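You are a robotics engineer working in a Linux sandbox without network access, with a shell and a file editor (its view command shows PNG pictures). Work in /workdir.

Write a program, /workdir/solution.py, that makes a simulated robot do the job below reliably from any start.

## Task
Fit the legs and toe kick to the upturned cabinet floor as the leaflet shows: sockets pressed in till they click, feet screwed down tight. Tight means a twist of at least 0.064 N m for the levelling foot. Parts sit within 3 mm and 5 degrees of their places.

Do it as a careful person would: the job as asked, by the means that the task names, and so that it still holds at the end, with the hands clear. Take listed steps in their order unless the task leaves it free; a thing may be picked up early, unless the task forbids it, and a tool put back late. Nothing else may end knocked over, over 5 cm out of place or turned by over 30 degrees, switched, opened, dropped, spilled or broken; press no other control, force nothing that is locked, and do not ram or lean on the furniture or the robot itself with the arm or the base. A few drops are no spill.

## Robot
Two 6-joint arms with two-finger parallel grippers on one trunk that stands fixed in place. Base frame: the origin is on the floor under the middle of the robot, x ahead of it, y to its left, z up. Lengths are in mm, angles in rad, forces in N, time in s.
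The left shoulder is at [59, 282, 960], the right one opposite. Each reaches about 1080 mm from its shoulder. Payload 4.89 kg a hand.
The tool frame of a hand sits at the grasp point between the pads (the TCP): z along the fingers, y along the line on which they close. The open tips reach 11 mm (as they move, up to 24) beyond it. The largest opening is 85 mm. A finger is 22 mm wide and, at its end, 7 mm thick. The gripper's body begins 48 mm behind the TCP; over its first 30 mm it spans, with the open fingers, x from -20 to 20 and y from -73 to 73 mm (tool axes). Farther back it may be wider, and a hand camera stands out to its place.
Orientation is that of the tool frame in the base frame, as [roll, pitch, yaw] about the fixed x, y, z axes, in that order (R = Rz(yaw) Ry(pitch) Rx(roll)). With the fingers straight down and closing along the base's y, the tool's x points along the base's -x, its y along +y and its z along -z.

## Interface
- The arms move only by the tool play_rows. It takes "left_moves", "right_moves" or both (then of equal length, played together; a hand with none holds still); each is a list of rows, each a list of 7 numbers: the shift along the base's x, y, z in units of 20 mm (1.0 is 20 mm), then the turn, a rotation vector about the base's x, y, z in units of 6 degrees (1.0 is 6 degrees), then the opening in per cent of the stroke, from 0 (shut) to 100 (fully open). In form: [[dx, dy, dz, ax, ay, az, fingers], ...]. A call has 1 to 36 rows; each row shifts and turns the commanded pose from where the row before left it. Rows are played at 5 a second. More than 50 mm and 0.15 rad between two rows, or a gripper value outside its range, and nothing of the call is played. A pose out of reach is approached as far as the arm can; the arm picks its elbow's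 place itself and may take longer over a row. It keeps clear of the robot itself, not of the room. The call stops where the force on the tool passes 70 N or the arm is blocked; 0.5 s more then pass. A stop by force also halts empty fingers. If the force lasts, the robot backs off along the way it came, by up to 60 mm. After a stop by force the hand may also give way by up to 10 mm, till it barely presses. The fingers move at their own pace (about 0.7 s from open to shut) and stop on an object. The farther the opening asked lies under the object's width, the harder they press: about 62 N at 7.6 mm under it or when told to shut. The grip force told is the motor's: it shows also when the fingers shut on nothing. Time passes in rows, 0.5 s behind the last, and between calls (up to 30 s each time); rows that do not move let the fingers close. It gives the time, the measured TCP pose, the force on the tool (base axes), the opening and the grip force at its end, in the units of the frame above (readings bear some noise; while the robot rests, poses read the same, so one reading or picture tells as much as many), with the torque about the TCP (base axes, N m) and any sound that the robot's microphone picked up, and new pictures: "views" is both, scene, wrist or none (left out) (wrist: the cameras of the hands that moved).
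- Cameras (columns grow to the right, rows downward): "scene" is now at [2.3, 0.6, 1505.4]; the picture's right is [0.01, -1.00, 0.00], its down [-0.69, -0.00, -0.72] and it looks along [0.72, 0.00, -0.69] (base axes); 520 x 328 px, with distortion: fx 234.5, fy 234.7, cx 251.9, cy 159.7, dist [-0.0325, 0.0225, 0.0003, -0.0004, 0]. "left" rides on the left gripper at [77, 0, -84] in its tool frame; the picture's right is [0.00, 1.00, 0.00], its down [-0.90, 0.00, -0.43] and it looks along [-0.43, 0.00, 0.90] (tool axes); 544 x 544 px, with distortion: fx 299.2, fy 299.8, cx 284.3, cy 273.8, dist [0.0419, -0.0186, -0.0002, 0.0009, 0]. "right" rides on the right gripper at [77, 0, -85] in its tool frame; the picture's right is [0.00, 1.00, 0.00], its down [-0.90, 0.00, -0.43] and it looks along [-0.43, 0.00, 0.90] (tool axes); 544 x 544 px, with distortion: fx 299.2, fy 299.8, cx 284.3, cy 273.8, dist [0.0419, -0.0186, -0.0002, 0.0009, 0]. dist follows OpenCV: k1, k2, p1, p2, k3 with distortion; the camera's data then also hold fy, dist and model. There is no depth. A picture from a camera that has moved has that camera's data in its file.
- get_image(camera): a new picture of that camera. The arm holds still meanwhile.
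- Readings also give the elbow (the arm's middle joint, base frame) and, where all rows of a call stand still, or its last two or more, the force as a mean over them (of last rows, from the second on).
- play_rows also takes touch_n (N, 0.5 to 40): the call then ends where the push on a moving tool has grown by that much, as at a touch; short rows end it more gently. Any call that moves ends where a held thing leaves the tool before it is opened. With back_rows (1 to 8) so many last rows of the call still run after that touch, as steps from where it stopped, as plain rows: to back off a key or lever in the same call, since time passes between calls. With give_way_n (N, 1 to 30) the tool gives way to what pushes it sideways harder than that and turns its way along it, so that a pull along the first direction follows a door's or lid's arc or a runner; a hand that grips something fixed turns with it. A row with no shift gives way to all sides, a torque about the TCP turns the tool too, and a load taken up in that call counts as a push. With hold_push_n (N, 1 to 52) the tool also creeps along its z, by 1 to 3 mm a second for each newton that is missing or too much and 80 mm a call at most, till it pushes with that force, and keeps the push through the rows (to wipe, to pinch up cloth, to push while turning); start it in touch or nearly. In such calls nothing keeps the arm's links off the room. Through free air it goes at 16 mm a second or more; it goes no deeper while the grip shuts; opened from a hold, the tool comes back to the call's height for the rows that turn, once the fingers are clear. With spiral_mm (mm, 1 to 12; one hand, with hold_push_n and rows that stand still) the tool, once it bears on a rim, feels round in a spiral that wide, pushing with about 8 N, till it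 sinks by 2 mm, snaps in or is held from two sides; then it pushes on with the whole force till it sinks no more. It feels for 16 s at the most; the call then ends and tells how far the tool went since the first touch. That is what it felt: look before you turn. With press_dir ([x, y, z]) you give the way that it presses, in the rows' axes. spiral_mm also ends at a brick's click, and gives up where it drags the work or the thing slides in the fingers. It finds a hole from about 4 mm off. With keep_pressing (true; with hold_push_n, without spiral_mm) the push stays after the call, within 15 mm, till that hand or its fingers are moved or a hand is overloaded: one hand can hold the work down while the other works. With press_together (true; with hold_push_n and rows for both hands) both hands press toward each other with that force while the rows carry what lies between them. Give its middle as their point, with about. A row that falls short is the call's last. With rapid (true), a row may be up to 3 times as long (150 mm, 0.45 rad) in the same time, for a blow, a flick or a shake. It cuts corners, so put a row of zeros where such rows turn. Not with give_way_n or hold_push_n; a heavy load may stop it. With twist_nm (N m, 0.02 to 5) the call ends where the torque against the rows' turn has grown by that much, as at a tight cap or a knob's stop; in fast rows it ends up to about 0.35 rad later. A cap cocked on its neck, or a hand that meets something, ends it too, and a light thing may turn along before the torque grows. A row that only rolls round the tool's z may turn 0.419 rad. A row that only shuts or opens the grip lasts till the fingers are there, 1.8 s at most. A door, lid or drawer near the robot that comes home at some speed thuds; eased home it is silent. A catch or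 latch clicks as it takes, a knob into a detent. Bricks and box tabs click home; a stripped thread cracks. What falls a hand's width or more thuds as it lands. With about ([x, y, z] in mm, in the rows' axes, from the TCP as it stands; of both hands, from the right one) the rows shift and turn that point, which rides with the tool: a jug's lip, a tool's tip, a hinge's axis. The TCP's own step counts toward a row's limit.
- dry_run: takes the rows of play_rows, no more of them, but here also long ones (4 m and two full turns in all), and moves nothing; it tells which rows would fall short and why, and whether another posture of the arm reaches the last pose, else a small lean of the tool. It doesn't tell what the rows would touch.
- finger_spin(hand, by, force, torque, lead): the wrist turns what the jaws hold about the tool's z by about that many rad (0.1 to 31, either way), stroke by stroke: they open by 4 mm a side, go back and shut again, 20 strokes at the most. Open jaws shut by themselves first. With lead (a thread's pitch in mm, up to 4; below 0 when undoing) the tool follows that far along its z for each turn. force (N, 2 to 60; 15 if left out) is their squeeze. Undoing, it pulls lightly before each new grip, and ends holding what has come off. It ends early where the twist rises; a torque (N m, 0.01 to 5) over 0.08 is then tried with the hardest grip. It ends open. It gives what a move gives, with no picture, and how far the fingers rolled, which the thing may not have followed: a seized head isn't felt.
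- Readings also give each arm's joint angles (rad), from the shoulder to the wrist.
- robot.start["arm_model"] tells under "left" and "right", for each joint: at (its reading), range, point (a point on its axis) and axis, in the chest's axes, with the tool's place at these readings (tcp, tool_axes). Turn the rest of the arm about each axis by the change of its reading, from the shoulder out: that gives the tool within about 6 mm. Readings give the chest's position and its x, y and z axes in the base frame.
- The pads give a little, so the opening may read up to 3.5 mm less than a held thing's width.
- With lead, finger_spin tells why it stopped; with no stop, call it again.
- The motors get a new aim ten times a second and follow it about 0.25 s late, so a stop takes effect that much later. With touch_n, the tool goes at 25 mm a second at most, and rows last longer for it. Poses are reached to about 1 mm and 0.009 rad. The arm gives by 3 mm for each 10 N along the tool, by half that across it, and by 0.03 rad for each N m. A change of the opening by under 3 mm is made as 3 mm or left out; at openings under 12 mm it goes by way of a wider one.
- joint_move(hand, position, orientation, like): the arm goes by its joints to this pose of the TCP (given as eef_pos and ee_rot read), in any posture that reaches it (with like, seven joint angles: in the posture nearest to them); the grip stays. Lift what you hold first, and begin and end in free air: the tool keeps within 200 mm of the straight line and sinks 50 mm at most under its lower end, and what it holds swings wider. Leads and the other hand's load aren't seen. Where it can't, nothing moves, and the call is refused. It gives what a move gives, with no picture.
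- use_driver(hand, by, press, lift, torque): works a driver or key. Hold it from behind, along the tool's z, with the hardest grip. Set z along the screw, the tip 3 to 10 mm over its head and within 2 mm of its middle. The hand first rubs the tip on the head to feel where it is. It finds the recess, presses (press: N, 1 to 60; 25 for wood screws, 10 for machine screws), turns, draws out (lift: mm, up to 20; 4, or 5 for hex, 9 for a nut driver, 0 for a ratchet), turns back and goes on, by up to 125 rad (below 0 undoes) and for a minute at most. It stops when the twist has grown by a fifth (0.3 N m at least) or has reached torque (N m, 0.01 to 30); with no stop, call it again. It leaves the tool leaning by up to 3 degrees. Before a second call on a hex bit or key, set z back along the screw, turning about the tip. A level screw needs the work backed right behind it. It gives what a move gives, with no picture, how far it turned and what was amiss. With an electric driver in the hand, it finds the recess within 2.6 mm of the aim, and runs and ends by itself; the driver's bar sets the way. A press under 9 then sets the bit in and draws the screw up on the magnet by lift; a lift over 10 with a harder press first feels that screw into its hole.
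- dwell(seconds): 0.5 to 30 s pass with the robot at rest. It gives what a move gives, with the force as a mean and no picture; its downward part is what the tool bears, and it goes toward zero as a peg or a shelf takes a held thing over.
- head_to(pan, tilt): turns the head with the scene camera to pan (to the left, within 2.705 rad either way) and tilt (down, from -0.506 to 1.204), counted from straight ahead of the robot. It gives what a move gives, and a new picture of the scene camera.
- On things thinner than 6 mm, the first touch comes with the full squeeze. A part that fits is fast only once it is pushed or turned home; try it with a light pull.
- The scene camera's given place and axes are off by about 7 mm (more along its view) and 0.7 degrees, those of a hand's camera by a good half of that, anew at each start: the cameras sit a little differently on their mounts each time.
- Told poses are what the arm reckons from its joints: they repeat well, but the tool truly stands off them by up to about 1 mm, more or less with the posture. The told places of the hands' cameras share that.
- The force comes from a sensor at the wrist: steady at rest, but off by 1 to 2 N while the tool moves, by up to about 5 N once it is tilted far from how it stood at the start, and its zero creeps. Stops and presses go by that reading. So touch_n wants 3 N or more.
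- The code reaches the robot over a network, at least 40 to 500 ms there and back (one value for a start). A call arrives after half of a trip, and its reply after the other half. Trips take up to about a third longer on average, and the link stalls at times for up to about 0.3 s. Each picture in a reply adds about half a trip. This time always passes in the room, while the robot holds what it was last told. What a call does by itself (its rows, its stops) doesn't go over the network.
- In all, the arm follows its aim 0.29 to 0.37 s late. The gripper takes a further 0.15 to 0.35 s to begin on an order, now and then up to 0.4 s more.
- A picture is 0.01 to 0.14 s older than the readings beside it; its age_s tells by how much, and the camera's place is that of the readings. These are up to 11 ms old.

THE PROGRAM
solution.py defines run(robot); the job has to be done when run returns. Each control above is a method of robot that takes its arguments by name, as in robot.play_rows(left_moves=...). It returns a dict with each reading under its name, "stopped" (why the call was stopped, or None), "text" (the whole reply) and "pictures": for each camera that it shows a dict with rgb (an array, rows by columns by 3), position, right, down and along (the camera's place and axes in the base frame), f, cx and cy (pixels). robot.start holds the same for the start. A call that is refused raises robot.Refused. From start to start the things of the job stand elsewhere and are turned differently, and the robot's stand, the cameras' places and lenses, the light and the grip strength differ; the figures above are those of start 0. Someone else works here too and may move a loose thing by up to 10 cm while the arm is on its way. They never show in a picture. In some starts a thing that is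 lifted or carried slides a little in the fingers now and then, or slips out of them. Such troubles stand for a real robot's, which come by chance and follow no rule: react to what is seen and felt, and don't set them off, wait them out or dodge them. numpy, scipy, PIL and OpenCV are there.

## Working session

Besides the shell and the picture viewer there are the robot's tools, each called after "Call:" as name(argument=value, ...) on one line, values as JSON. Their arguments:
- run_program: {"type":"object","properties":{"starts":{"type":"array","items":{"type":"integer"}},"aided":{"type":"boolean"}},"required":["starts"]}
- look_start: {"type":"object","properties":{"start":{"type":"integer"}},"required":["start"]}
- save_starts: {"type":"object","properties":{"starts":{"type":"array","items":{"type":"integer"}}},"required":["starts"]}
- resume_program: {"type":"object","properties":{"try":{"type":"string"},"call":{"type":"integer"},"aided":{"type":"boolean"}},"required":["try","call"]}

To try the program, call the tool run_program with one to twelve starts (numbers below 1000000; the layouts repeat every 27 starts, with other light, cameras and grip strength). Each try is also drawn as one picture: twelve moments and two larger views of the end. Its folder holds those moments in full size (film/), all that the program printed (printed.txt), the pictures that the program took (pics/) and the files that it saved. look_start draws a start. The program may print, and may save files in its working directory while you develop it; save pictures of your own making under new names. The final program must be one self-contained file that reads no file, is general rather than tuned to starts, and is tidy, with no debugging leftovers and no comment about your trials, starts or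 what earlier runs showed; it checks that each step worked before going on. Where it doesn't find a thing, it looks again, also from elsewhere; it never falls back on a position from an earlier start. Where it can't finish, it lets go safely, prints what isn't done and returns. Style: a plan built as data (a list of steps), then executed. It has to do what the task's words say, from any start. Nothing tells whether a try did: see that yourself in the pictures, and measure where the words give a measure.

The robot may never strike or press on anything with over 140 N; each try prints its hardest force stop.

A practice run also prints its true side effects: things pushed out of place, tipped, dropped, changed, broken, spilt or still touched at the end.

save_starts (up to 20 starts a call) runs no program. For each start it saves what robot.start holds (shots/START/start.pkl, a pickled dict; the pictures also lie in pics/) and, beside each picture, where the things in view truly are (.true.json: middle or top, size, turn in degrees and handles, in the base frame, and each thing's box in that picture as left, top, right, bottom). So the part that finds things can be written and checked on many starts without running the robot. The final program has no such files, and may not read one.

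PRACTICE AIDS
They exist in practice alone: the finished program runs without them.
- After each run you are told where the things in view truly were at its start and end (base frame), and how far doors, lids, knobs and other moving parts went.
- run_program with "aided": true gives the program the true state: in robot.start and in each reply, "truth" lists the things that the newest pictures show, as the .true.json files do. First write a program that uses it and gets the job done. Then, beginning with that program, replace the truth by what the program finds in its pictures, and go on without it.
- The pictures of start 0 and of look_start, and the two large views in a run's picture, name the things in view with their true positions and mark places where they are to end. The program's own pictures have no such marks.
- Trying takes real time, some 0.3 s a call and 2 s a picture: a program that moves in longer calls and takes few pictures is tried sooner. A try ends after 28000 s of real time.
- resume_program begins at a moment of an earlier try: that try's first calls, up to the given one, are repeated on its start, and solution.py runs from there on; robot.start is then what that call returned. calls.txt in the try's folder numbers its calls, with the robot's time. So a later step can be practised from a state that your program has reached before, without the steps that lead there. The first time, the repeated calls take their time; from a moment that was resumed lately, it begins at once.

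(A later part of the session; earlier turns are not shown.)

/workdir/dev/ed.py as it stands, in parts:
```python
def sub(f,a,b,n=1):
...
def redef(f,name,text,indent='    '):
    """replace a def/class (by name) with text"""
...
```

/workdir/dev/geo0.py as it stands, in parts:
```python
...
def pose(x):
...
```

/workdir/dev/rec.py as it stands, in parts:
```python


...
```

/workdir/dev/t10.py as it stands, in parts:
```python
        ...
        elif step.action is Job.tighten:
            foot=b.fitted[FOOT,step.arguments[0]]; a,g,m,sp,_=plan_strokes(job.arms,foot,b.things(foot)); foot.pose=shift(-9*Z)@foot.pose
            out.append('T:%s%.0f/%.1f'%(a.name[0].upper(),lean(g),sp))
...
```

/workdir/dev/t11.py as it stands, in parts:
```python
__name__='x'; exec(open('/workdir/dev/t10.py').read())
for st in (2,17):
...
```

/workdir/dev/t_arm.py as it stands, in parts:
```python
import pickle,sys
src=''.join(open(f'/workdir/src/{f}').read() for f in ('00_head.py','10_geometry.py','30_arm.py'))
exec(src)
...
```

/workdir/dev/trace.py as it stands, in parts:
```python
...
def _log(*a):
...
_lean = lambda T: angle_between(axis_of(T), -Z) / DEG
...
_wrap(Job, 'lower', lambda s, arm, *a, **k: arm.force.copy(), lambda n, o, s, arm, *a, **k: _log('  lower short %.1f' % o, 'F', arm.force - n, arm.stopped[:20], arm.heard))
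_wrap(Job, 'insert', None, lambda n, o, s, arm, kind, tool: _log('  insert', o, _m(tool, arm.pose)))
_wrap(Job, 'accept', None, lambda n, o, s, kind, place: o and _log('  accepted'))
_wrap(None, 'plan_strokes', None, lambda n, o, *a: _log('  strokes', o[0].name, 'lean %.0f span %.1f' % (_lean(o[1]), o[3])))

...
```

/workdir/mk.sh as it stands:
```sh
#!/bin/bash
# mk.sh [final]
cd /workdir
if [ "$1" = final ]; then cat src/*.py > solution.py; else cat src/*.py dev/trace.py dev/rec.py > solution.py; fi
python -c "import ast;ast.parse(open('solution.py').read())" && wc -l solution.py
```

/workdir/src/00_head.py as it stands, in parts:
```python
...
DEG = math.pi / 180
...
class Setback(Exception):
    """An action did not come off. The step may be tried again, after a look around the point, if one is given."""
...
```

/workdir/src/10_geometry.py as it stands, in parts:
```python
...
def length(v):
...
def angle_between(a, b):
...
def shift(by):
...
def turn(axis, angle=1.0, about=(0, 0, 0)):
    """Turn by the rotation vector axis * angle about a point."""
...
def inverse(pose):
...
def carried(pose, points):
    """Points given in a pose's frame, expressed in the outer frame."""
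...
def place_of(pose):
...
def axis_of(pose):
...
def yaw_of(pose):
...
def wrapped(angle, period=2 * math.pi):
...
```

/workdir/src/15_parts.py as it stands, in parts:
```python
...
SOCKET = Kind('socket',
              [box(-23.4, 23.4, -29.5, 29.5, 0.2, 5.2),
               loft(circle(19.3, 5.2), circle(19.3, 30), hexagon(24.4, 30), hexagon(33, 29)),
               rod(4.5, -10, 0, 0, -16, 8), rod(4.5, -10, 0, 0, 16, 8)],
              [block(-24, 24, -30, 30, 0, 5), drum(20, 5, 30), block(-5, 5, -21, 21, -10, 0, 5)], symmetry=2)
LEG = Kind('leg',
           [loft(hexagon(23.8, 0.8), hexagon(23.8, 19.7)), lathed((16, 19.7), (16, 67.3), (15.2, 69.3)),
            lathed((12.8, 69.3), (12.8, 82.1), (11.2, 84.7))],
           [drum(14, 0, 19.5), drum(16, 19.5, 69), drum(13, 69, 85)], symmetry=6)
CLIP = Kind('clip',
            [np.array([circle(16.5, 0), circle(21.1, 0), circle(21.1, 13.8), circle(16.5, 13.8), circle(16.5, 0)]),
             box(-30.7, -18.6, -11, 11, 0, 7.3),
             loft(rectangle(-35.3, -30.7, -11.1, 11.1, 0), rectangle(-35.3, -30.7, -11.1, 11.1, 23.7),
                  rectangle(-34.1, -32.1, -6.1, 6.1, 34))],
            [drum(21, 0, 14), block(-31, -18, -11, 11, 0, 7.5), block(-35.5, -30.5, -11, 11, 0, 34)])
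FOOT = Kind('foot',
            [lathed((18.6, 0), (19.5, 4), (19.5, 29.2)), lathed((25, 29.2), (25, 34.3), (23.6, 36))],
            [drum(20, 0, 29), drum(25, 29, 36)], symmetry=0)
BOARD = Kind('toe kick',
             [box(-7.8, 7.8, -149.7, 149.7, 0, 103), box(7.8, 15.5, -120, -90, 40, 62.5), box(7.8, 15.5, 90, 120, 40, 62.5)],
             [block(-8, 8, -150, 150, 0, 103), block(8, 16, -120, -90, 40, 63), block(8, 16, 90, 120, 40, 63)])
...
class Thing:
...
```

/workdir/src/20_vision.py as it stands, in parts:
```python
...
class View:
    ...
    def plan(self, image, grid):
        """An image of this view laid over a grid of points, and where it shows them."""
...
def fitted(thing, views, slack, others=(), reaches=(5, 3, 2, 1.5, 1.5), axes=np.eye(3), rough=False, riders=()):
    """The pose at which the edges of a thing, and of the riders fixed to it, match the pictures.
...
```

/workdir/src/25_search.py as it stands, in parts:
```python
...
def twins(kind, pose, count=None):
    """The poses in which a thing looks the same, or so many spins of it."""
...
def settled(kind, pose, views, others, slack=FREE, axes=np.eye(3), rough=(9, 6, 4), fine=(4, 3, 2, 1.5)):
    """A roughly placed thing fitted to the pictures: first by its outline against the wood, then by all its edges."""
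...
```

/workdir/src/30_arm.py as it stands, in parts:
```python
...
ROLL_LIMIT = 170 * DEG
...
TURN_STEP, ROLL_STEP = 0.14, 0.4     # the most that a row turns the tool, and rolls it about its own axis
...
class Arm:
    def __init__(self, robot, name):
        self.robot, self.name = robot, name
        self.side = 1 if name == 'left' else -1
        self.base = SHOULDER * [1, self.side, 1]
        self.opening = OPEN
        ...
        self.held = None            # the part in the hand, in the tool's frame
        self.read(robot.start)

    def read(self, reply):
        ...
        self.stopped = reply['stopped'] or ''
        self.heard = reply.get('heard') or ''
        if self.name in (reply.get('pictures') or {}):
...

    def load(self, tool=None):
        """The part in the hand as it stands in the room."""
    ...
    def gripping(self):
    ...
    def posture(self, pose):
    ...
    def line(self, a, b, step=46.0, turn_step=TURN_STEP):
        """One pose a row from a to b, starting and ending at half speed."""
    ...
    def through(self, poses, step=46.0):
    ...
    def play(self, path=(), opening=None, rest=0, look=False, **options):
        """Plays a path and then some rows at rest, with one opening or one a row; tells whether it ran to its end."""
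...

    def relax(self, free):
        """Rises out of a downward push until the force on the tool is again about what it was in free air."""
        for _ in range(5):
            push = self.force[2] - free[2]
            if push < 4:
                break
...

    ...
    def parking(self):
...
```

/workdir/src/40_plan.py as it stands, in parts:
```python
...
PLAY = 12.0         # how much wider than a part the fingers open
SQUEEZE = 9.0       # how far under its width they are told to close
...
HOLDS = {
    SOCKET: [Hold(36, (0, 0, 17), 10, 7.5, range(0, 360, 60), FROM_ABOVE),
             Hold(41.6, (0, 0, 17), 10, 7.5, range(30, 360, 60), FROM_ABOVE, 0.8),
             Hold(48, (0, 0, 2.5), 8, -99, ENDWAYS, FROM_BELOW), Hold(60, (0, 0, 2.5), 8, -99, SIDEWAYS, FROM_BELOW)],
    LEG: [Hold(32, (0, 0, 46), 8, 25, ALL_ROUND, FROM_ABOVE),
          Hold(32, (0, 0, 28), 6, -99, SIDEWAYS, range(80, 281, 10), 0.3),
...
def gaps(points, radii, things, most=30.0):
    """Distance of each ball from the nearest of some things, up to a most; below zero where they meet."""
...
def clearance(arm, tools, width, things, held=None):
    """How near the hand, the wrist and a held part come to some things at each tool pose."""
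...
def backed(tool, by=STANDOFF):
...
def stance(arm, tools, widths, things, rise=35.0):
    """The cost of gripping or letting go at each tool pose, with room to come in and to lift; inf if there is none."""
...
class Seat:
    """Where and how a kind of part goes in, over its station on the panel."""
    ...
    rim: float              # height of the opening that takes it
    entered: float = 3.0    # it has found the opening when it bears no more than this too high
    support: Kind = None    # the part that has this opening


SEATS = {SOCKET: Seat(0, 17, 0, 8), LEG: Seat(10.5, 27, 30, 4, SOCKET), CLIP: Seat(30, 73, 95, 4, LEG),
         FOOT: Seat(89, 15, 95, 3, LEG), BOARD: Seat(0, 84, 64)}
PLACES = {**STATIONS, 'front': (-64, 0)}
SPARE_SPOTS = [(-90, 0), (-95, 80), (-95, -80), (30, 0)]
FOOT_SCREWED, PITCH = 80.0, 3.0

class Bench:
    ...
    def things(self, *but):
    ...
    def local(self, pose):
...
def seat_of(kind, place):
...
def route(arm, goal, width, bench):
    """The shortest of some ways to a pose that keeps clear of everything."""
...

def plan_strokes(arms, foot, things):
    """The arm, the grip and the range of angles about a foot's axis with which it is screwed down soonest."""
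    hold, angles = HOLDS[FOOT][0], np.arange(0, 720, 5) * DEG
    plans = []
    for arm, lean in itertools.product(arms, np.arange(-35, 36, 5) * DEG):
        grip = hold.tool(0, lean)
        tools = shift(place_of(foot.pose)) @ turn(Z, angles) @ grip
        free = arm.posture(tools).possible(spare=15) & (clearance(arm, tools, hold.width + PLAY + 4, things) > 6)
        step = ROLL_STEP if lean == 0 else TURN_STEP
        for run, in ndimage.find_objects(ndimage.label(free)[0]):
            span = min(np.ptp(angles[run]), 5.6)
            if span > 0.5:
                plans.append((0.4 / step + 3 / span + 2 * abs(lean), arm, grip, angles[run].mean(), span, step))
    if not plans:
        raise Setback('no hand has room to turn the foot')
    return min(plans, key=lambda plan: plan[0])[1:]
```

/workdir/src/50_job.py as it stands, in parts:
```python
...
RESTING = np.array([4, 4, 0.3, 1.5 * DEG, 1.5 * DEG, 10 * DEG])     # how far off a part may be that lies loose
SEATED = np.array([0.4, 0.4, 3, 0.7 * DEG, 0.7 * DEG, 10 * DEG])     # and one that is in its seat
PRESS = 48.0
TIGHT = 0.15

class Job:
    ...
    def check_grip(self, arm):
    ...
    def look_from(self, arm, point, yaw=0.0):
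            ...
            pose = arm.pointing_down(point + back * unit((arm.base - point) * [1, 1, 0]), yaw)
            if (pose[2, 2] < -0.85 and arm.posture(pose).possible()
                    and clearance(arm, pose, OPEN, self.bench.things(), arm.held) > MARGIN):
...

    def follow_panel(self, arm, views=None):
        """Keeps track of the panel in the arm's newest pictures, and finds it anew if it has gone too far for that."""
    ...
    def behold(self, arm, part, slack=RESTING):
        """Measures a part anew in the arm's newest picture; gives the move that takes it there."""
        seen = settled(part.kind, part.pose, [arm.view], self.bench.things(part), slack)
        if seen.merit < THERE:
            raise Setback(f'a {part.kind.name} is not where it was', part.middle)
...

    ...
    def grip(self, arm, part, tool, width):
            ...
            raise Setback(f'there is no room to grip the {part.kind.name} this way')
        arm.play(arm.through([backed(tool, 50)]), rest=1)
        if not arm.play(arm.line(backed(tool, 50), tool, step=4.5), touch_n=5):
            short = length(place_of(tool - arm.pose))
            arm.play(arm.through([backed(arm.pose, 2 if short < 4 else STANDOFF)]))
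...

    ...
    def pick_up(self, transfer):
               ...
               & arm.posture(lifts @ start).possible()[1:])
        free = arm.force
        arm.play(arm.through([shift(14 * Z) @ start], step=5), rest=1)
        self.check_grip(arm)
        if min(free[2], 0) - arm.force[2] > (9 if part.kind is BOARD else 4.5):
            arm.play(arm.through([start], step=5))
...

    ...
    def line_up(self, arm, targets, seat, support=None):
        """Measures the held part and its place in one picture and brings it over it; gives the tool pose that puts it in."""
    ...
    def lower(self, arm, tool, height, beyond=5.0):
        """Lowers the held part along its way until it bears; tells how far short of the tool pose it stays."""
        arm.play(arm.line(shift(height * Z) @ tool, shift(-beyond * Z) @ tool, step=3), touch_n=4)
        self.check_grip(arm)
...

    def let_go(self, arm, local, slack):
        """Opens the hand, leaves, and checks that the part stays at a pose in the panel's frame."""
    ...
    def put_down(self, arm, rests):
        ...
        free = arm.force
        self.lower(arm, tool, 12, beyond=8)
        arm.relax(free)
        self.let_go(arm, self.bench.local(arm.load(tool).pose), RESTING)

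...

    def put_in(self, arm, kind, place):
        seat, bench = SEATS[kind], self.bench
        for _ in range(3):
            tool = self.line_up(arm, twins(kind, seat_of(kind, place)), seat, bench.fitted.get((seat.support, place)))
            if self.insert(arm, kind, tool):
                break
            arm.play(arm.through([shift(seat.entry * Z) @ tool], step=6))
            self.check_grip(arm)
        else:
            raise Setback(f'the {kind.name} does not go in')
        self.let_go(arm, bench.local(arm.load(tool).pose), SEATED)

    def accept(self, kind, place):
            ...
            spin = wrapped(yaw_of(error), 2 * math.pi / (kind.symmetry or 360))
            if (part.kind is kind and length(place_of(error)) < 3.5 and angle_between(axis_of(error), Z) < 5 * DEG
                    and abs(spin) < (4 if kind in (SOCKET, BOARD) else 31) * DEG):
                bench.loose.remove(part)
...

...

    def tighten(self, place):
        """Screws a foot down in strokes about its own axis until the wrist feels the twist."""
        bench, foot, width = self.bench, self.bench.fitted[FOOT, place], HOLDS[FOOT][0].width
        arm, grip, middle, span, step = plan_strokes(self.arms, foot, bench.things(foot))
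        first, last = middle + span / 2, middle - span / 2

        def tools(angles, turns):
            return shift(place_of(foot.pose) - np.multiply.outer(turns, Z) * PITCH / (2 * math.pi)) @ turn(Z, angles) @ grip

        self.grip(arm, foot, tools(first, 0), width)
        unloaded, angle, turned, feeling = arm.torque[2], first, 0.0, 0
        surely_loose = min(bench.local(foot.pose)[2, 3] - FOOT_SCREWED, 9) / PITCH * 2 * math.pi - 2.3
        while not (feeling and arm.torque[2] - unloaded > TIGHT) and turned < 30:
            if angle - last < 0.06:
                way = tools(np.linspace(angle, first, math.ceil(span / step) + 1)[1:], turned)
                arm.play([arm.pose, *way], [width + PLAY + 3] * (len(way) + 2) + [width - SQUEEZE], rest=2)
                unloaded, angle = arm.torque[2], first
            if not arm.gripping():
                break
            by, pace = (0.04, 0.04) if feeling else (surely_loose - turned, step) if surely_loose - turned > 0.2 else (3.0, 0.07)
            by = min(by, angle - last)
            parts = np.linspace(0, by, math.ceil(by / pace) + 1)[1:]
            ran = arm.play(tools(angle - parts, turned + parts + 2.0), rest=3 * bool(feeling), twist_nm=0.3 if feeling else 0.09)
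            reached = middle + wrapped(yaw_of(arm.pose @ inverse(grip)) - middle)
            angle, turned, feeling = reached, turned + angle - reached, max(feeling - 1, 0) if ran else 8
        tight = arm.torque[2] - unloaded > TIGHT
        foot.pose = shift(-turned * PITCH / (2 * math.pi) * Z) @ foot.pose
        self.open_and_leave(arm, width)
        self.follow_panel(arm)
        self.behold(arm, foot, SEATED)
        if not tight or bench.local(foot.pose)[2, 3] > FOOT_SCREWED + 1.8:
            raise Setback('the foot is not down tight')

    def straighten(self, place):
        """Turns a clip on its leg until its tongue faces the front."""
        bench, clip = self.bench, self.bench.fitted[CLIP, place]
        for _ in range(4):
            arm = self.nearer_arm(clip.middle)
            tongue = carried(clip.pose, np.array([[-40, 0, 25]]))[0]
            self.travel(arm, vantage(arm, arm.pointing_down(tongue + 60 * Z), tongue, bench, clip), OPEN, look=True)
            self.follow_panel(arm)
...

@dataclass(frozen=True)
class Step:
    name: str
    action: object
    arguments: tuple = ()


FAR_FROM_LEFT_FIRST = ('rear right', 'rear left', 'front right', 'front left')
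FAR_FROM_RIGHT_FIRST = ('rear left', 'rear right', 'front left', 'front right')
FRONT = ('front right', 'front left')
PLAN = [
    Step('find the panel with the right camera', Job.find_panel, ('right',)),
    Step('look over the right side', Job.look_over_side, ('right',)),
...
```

View /workdir/v.png

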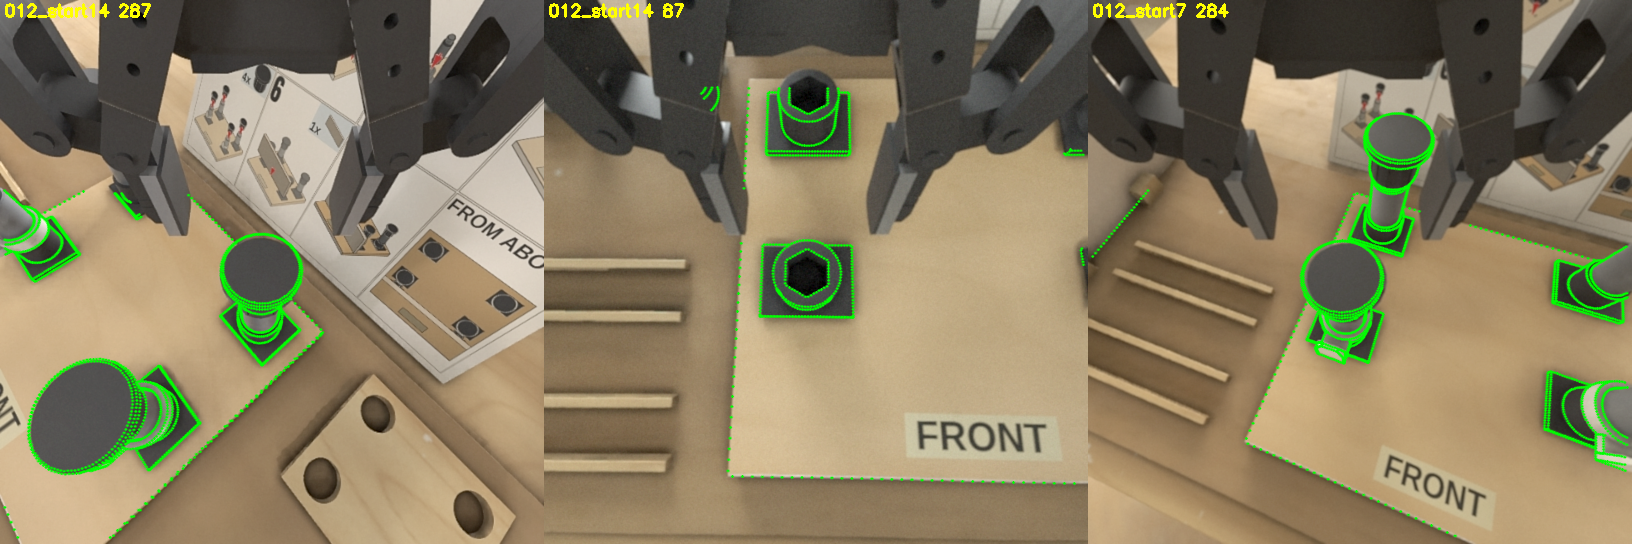

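```bash
cd /workdir; python - <<'EOF'
exec(open('/workdir/dev/ed.py').read())
redef('40_plan.py','plan_strokes','''
def plan_strokes(arms, foot, things):
    """The strokes with which a foot is screwed down soonest."""
    hold, angles = HOLDS[FOOT][0], np.arange(0, 720, 5) * DEG
    plans = []
    for arm, lean in itertools.product(arms, np.arange(-35, 36, 5) * DEG):
        grip = hold.tool(0, lean)
        tools = shift(place_of(foot.pose)) @ turn(Z, angles) @ grip
        free = (arm.posture(tools).possible(spare=15, roll=ROLL_LIMIT - 8 * DEG)
                & (clearance(arm, tools, hold.width + PLAY + 4, things) > 6))
        entries = stance(arm, tools, np.full(len(tools), hold.width), things, 0)
        step = ROLL_STEP if lean == 0 else TURN_STEP
        for run, in ndimage.find_objects(ndimage.label(free)[0]):
            span, entry = np.ptp(angles[run]), np.argmin(entries[run] - 0.5 * angles[run])
            if span > 0.5 and np.isfinite(entries[run][entry]):
                strokes = Strokes(arm, grip, angles[run][-1], angles[run][0], angles[run][entry], step)
                plans.append((0.4 / step + 3 / span + 2 * abs(lean), strokes))
    if not plans:
        raise Setback('no hand has room to turn the foot')
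    return min(plans, key=lambda plan: plan[0])[1]
''',indent='')
sub('40_plan.py','''def plan_strokes(''','''@dataclass
class Strokes:
    """A way to turn a foot: the tool swings about the foot's axis, clockwise from the first angle to the last."""
    arm: Arm
    grip: np.ndarray        # the tool's pose from the foot's origin at angle 0
    first: float
    last: float
    entry: float            # the angle at which the hand comes and leaves
    step: float             # the most that a row may turn


def plan_strokes(''')
redef('30_arm.py','possible','''
    def possible(self, spare=12.0, roll=ROLL_LIMIT):
        return (self.spare > spare) & (self.spare < 480) & (abs(self.roll) < roll) & (self.bend < 62 * DEG)
''')
sub('30_arm.py',"self.heard = reply.get('heard') or ''","self.heard += reply.get('heard') or ''")
sub('30_arm.py',"        self.read(robot.start)","        self.heard = ''             # the sounds since this was last cleared\n        self.read(robot.start)")
f='50_job.py'
sub(f,"SEATED = np.array([0.4, 0.4, 3, 0.7 * DEG, 0.7 * DEG, 10 * DEG]) ","SEATED = np.array([1, 1, 2, 0.7 * DEG, 0.7 * DEG, 10 * DEG])     ")
sub(f,'''        seen = settled(part.kind, part.pose, [arm.view], self.bench.things(part), slack)
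''','''        seen = max((settled(part.kind, part.pose, [arm.view], self.bench.things(part), slack, **search)
                    for search in ({}, {'rough': (), 'fine': (8, 6, 4, 3, 2, 1.5)})), key=lambda thing: thing.merit)
''')
redef(f,'pick_up','''
    def comes_free(self, arm):
        """Lifts the held part a little; if the panel would come with it, goes back down."""
        start = arm.pose
        arm.play(arm.through([shift(14 * Z) @ start], step=5), rest=1)
        self.check_grip(arm)
        fast = arm.unloaded[2] - arm.force[2] > (9 if arm.held.kind is BOARD else 4.5)
        if fast:
            arm.play(arm.through([start], step=5))
        return not fast

    def pick_up(self, transfer):
        arm, part = transfer.arm, transfer.part
        arm.held = Thing(part.kind, self.grip(arm, part, transfer.tool, transfer.width))
        self.bench.loose.remove(part)
        start, lifts = arm.pose, shift(np.arange(25, 111, 5)[:, None] * Z)
        low = ((gaps(carried(lifts @ part.pose, part.kind.cloud), 0, self.bench.things()).min(1) < 10)[:-1]
               & arm.posture(lifts @ start).possible()[1:])
        if not self.comes_free(arm):
            self.let_go(arm, self.bench.local(part.pose), RESTING)
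            raise Setback(f'the {part.kind.name} is held fast', part.middle)
        arm.play(arm.through([lifts[np.argmin(np.r_[low, False])] @ start], step=10))
        self.check_grip(arm)
''')
sub(f,'''        arm.play(arm.through([backed(tool, 50)]), rest=1)
''','''        arm.play(arm.through([backed(tool, 50)]), rest=1)
        arm.unloaded = arm.force
''')
sub(f,'''        arm.play(arm.line(shift(height * Z) @ tool''','''        arm.unloaded, arm.heard = arm.force, ''
        arm.play(arm.line(shift(height * Z) @ tool''')
sub(f,'''        free = arm.force
        self.lower(arm, tool, 12, beyond=8)
        arm.relax(free)
''','''        self.lower(arm, tool, 12, beyond=8)
        arm.relax()
''')
sub('30_arm.py',"def relax(self, free)","def relax(self)")
sub('30_arm.py',"self.force[2] - free[2]","self.force[2] - self.unloaded[2]")
sub('30_arm.py',"        self.read(robot.start)","        self.unloaded = np.zeros(3)     # what the force read when the hand last touched nothing\n        self.read(robot.start)")
redef(f,'insert','''
    def insert(self, arm, kind, tool, searching):
        """Feels the held part into its seat, if asked to also in a spiral; tells whether it is home."""
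        def home():
            return 'snap' in arm.heard if kind is SOCKET else arm.pose[2, 3] - tool[2, 3] < seat.entered

        seat = SEATS[kind]
        self.lower(arm, tool, seat.entry)
        for options in ({}, {'spiral_mm': 3})[:1 + searching]:
            if not home():
                arm.play(rest=10, hold_push_n=seat.push, press_dir=[0, 0, -1], **options)
                arm.relax()
                self.check_grip(arm)
        return home()
''')
redef(f,'put_in','''
    def put_in(self, arm, kind, place):
        seat, bench = SEATS[kind], self.bench
        for searching in (False, True, True):
            tool = self.line_up(arm, twins(kind, seat_of(kind, place)), seat, bench.fitted.get((seat.support, place)))
            if self.insert(arm, kind, tool, searching) or not self.comes_free(arm):
                return self.let_go(arm, bench.local(arm.load(tool).pose), SEATED)
            arm.play(arm.through([shift(seat.entry * Z) @ tool], step=6))
            self.check_grip(arm)
        raise Setback(f'the {kind.name} does not go in')
''')
sub(f,"length(place_of(error)) < 3.5 and angle_between(axis_of(error), Z) < 5 * DEG\n","length(error[:2, 3]) < 3.5 and abs(error[2, 3] + 2) < 5\n                    and angle_between(axis_of(error), Z) < 5 * DEG")
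sub(f,"DEG                    and abs(spin)","DEG and abs(spin)")
redef(f,'tighten','''
    def tighten(self, place):
        """Screws a foot down in strokes about its own axis until the wrist feels the twist."""
        bench, foot, width = self.bench, self.bench.fitted[FOOT, place], HOLDS[FOOT][0].width
        strokes = plan_strokes(self.arms, foot, bench.things(foot))
        arm, angle, feeling, tight = strokes.arm, strokes.entry, 0, False

        def tool_at(angles):
            return shift(place_of(foot.pose)) @ turn(Z, angles) @ strokes.grip

        def open_and_swing(to, *then):
            way = tool_at(np.linspace(angle, to, math.ceil(abs(to - angle) / strokes.step + 0.01) + 1)[1:])
            arm.play([arm.pose, *way], [width + PLAY + 3] * (len(way) + 2) + list(then), rest=1 + len(then))

        self.grip(arm, foot, tool_at(angle), width)
        untwisted = arm.torque[2]
        for _ in range(60):
            if angle - strokes.last < 0.06:
                open_and_swing(strokes.first, width - SQUEEZE)
                untwisted, angle = arm.torque[2], strokes.first
            loose = (bench.local(foot.pose)[2, 3] - FOOT_SCREWED) / LEAD - 2.0
            if tight or loose < -12 or not arm.gripping():
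                break
            by, pace = (0.05, 0.05) if feeling else (loose, strokes.step) if loose > 0.2 else (2.0, 0.07)
            by, start = min(by, angle - strokes.last), arm.pose
            parts = np.linspace(0, by, math.ceil(by / pace) + 1)[1:]
            path = shift(-1.15 * LEAD * parts[:, None] * Z) @ turn(Z, -parts, place_of(start @ inverse(strokes.grip))) @ start
            ran = arm.play(path, rest=3 * bool(feeling), twist_nm=2 * TIGHT if feeling else 0.09)
            turned = by / 2 + wrapped(-yaw_of(arm.pose @ inverse(start)) - by / 2)
            angle, foot.pose = angle - turned, shift(-turned * LEAD * Z) @ foot.pose
            tight = feeling and (not ran or arm.torque[2] - untwisted > TIGHT)
            feeling = max(feeling - 1, 0) if ran else 12
        open_and_swing(strokes.entry)
        arm.play(arm.through([backed(arm.pose)], step=25), look=True)
        height = max(bench.local(foot.pose)[2, 3], FOOT_SCREWED)
        foot.pose = bench.panel.pose @ shift([*PLACES[place], height])
        self.follow_panel(arm)
        self.behold(arm, foot)
        if not tight or height > FOOT_SCREWED + 1.5:
            raise Setback('the foot is not down tight')
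''')
f='40_plan.py'
sub(f,"FOOT_SCREWED, PITCH = 80.0, 3.0","FOOT_SCREWED = 80.0             # the height of a foot that is screwed down\nLEAD = 3 / (2 * math.pi)        # how far it sinks for each radian")
sub(f,'''    entered: float = 3.0    # it has found the opening when it bears no more than this too high
''','''    entered: float = 3.0    # it is home when it bears no more than this too high; a socket has to snap
    push: float = 10.0      # the force that helps it in
''')
sub(f,'''SEATS = {SOCKET: Seat(0, 17, 0, 8), LEG: Seat(10.5, 27, 30, 4, SOCKET), CLIP: Seat(30, 73, 95, 4, LEG),
         FOOT: Seat(89, 15, 95, 3, LEG), BOARD: Seat(0, 84, 64)}''','''SEATS = {SOCKET: Seat(0, 17, 0, push=50), LEG: Seat(10.5, 27, 30, 4, support=SOCKET), CLIP: Seat(30, 73, 95, 4, support=LEG),
         FOOT: Seat(89, 15, 95, support=LEG), BOARD: Seat(0, 84, 64)}''')
sub('50_job.py',"PRESS = 48.0\n","")
sub('50_job.py',"TIGHT = 0.15","TIGHT = 0.15        # N m; the twist to which a foot is screwed down")
sub('dev/trace.py',"lambda n, o, s, arm, kind, tool: _log('  insert'","lambda n, o, s, arm, kind, tool, se: _log('  insert'")
sub('dev/trace.py',"o[0].name, 'lean %.0f span %.1f' % (_lean(o[1]), o[3]))","o.arm.name, 'lean %.0f span %.1f entry %.1f' % (_lean(o.grip), o.first - o.last, o.entry - o.last))")
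sub('dev/t10.py',"a,g,m,sp,_=plan_strokes(job.arms,foot,b.things(foot)); foot.pose","S=plan_strokes(job.arms,foot,b.things(foot)); a,g,sp=S.arm,S.grip,S.first-S.last; a.pose=a.parking(); route(a,backed(shift(place_of(foot.pose))@turn(Z,S.entry)@g),62,b); foot.pose")
EOF
sed -n '/def accept/,/return False/p' src/50_job.py; ./mk.sh; export OMP_NUM_THREADS=1; (python dev/t10.py 5 14 & python dev/t10.py 8 1; wait)
```

```text
    def accept(self, kind, place):
        """Books a part that is seen to sit in its seat; tells whether there is one."""
        bench, seat = self.bench, seat_of(kind, place)
        for part in bench.loose:
            error = inverse(seat) @ bench.local(part.pose)
            spin = wrapped(yaw_of(error), 2 * math.pi / (kind.symmetry or 360))
            if (part.kind is kind and length(error[:2, 3]) < 3.5 and abs(error[2, 3] + 2) < 5
                    and angle_between(axis_of(error), Z) < 5 * DEG and abs(spin) < (4 if kind in (SOCKET, BOARD) else 31) * DEG):
                bench.loose.remove(part)
                part.pose = bench.panel.pose @ seat @ turn(Z, spin * (kind is CLIP))
                bench.fitted[kind, place] = part
                return True
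        return False
1735 solution.py
8 [776. -70.] 27s s:R0>0 s:L9>10 s:R9>10 s:L1>0 l:R10>10 l:R0>0 l:R0>0 l:R0>0 c:L10>10 c:L11>30 f:R9>10 f:R1>0 f:R0>0 f:R11>30 T:R0/5.6 T:R0/5.5 T:L0/5.6 T:L5/2.4 t:L0>0
5 [826. -71.] 30s s:R10>10 s:L9>10 s:R10>10 s:L1>0 l:R20>20 l:R10>10 l:R10>10 l:R30>30+R40>50 c:L20>20 c:L10>10 f:L20>20 f:R10>10 f:R9>10 f:R1>0 T:R0/5.6 T:R5/2.8 T:L0/5.6 T:L25/2.1 t:L0>0
1 [774.  28.] 27s s:R11>10 s:L2>0 s:L1>0 s:L10>10 l:R30>30 l:R10>10 l:R10>10 l:R0>0 c:L10>10 c:L10>10 f:L9>10 f:R12>10 f:R8>10 f:R4>0 T:L0/5.6 T:R5/4.1 T:L0/5.5 T:L0/5.6 t:L0>0
14 [775.  28.] 26s s:R11>10 s:L0>0 s:L2>0 s:L15>10 l:L20>20 l:R0>0 l:R10>10 l:R0>0 c:L0>0 c:L0>0 f:L1>0 f:R10>10 f:R11>10 f:R7>30 T:L0/5.6 T:R5/4.0 T:L0/5.5 T:L0/5.6 t:L0>0
```

```bash
cd /workdir; python - <<'EOF'
exec(open('/workdir/dev/ed.py').read())
f='50_job.py'
sub(f,"            if tight or loose < -12 or not arm.gripping():","            if loose < -12 or not arm.gripping():")
sub(f,"""            feeling = max(feeling - 1, 0) if ran else 12
""","""            if tight:
                break
            feeling = max(feeling - 1, 0) if ran else 12
""")
sub('40_plan.py',"0.4 / step + 3 / span + 2 * abs(lean), strokes","0.4 / step + 3 / span + 2 * abs(lean) + length(foot.middle - arm.base) / 1000, strokes")
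EOF
./mk.sh
```

```text
1737 solution.py
```

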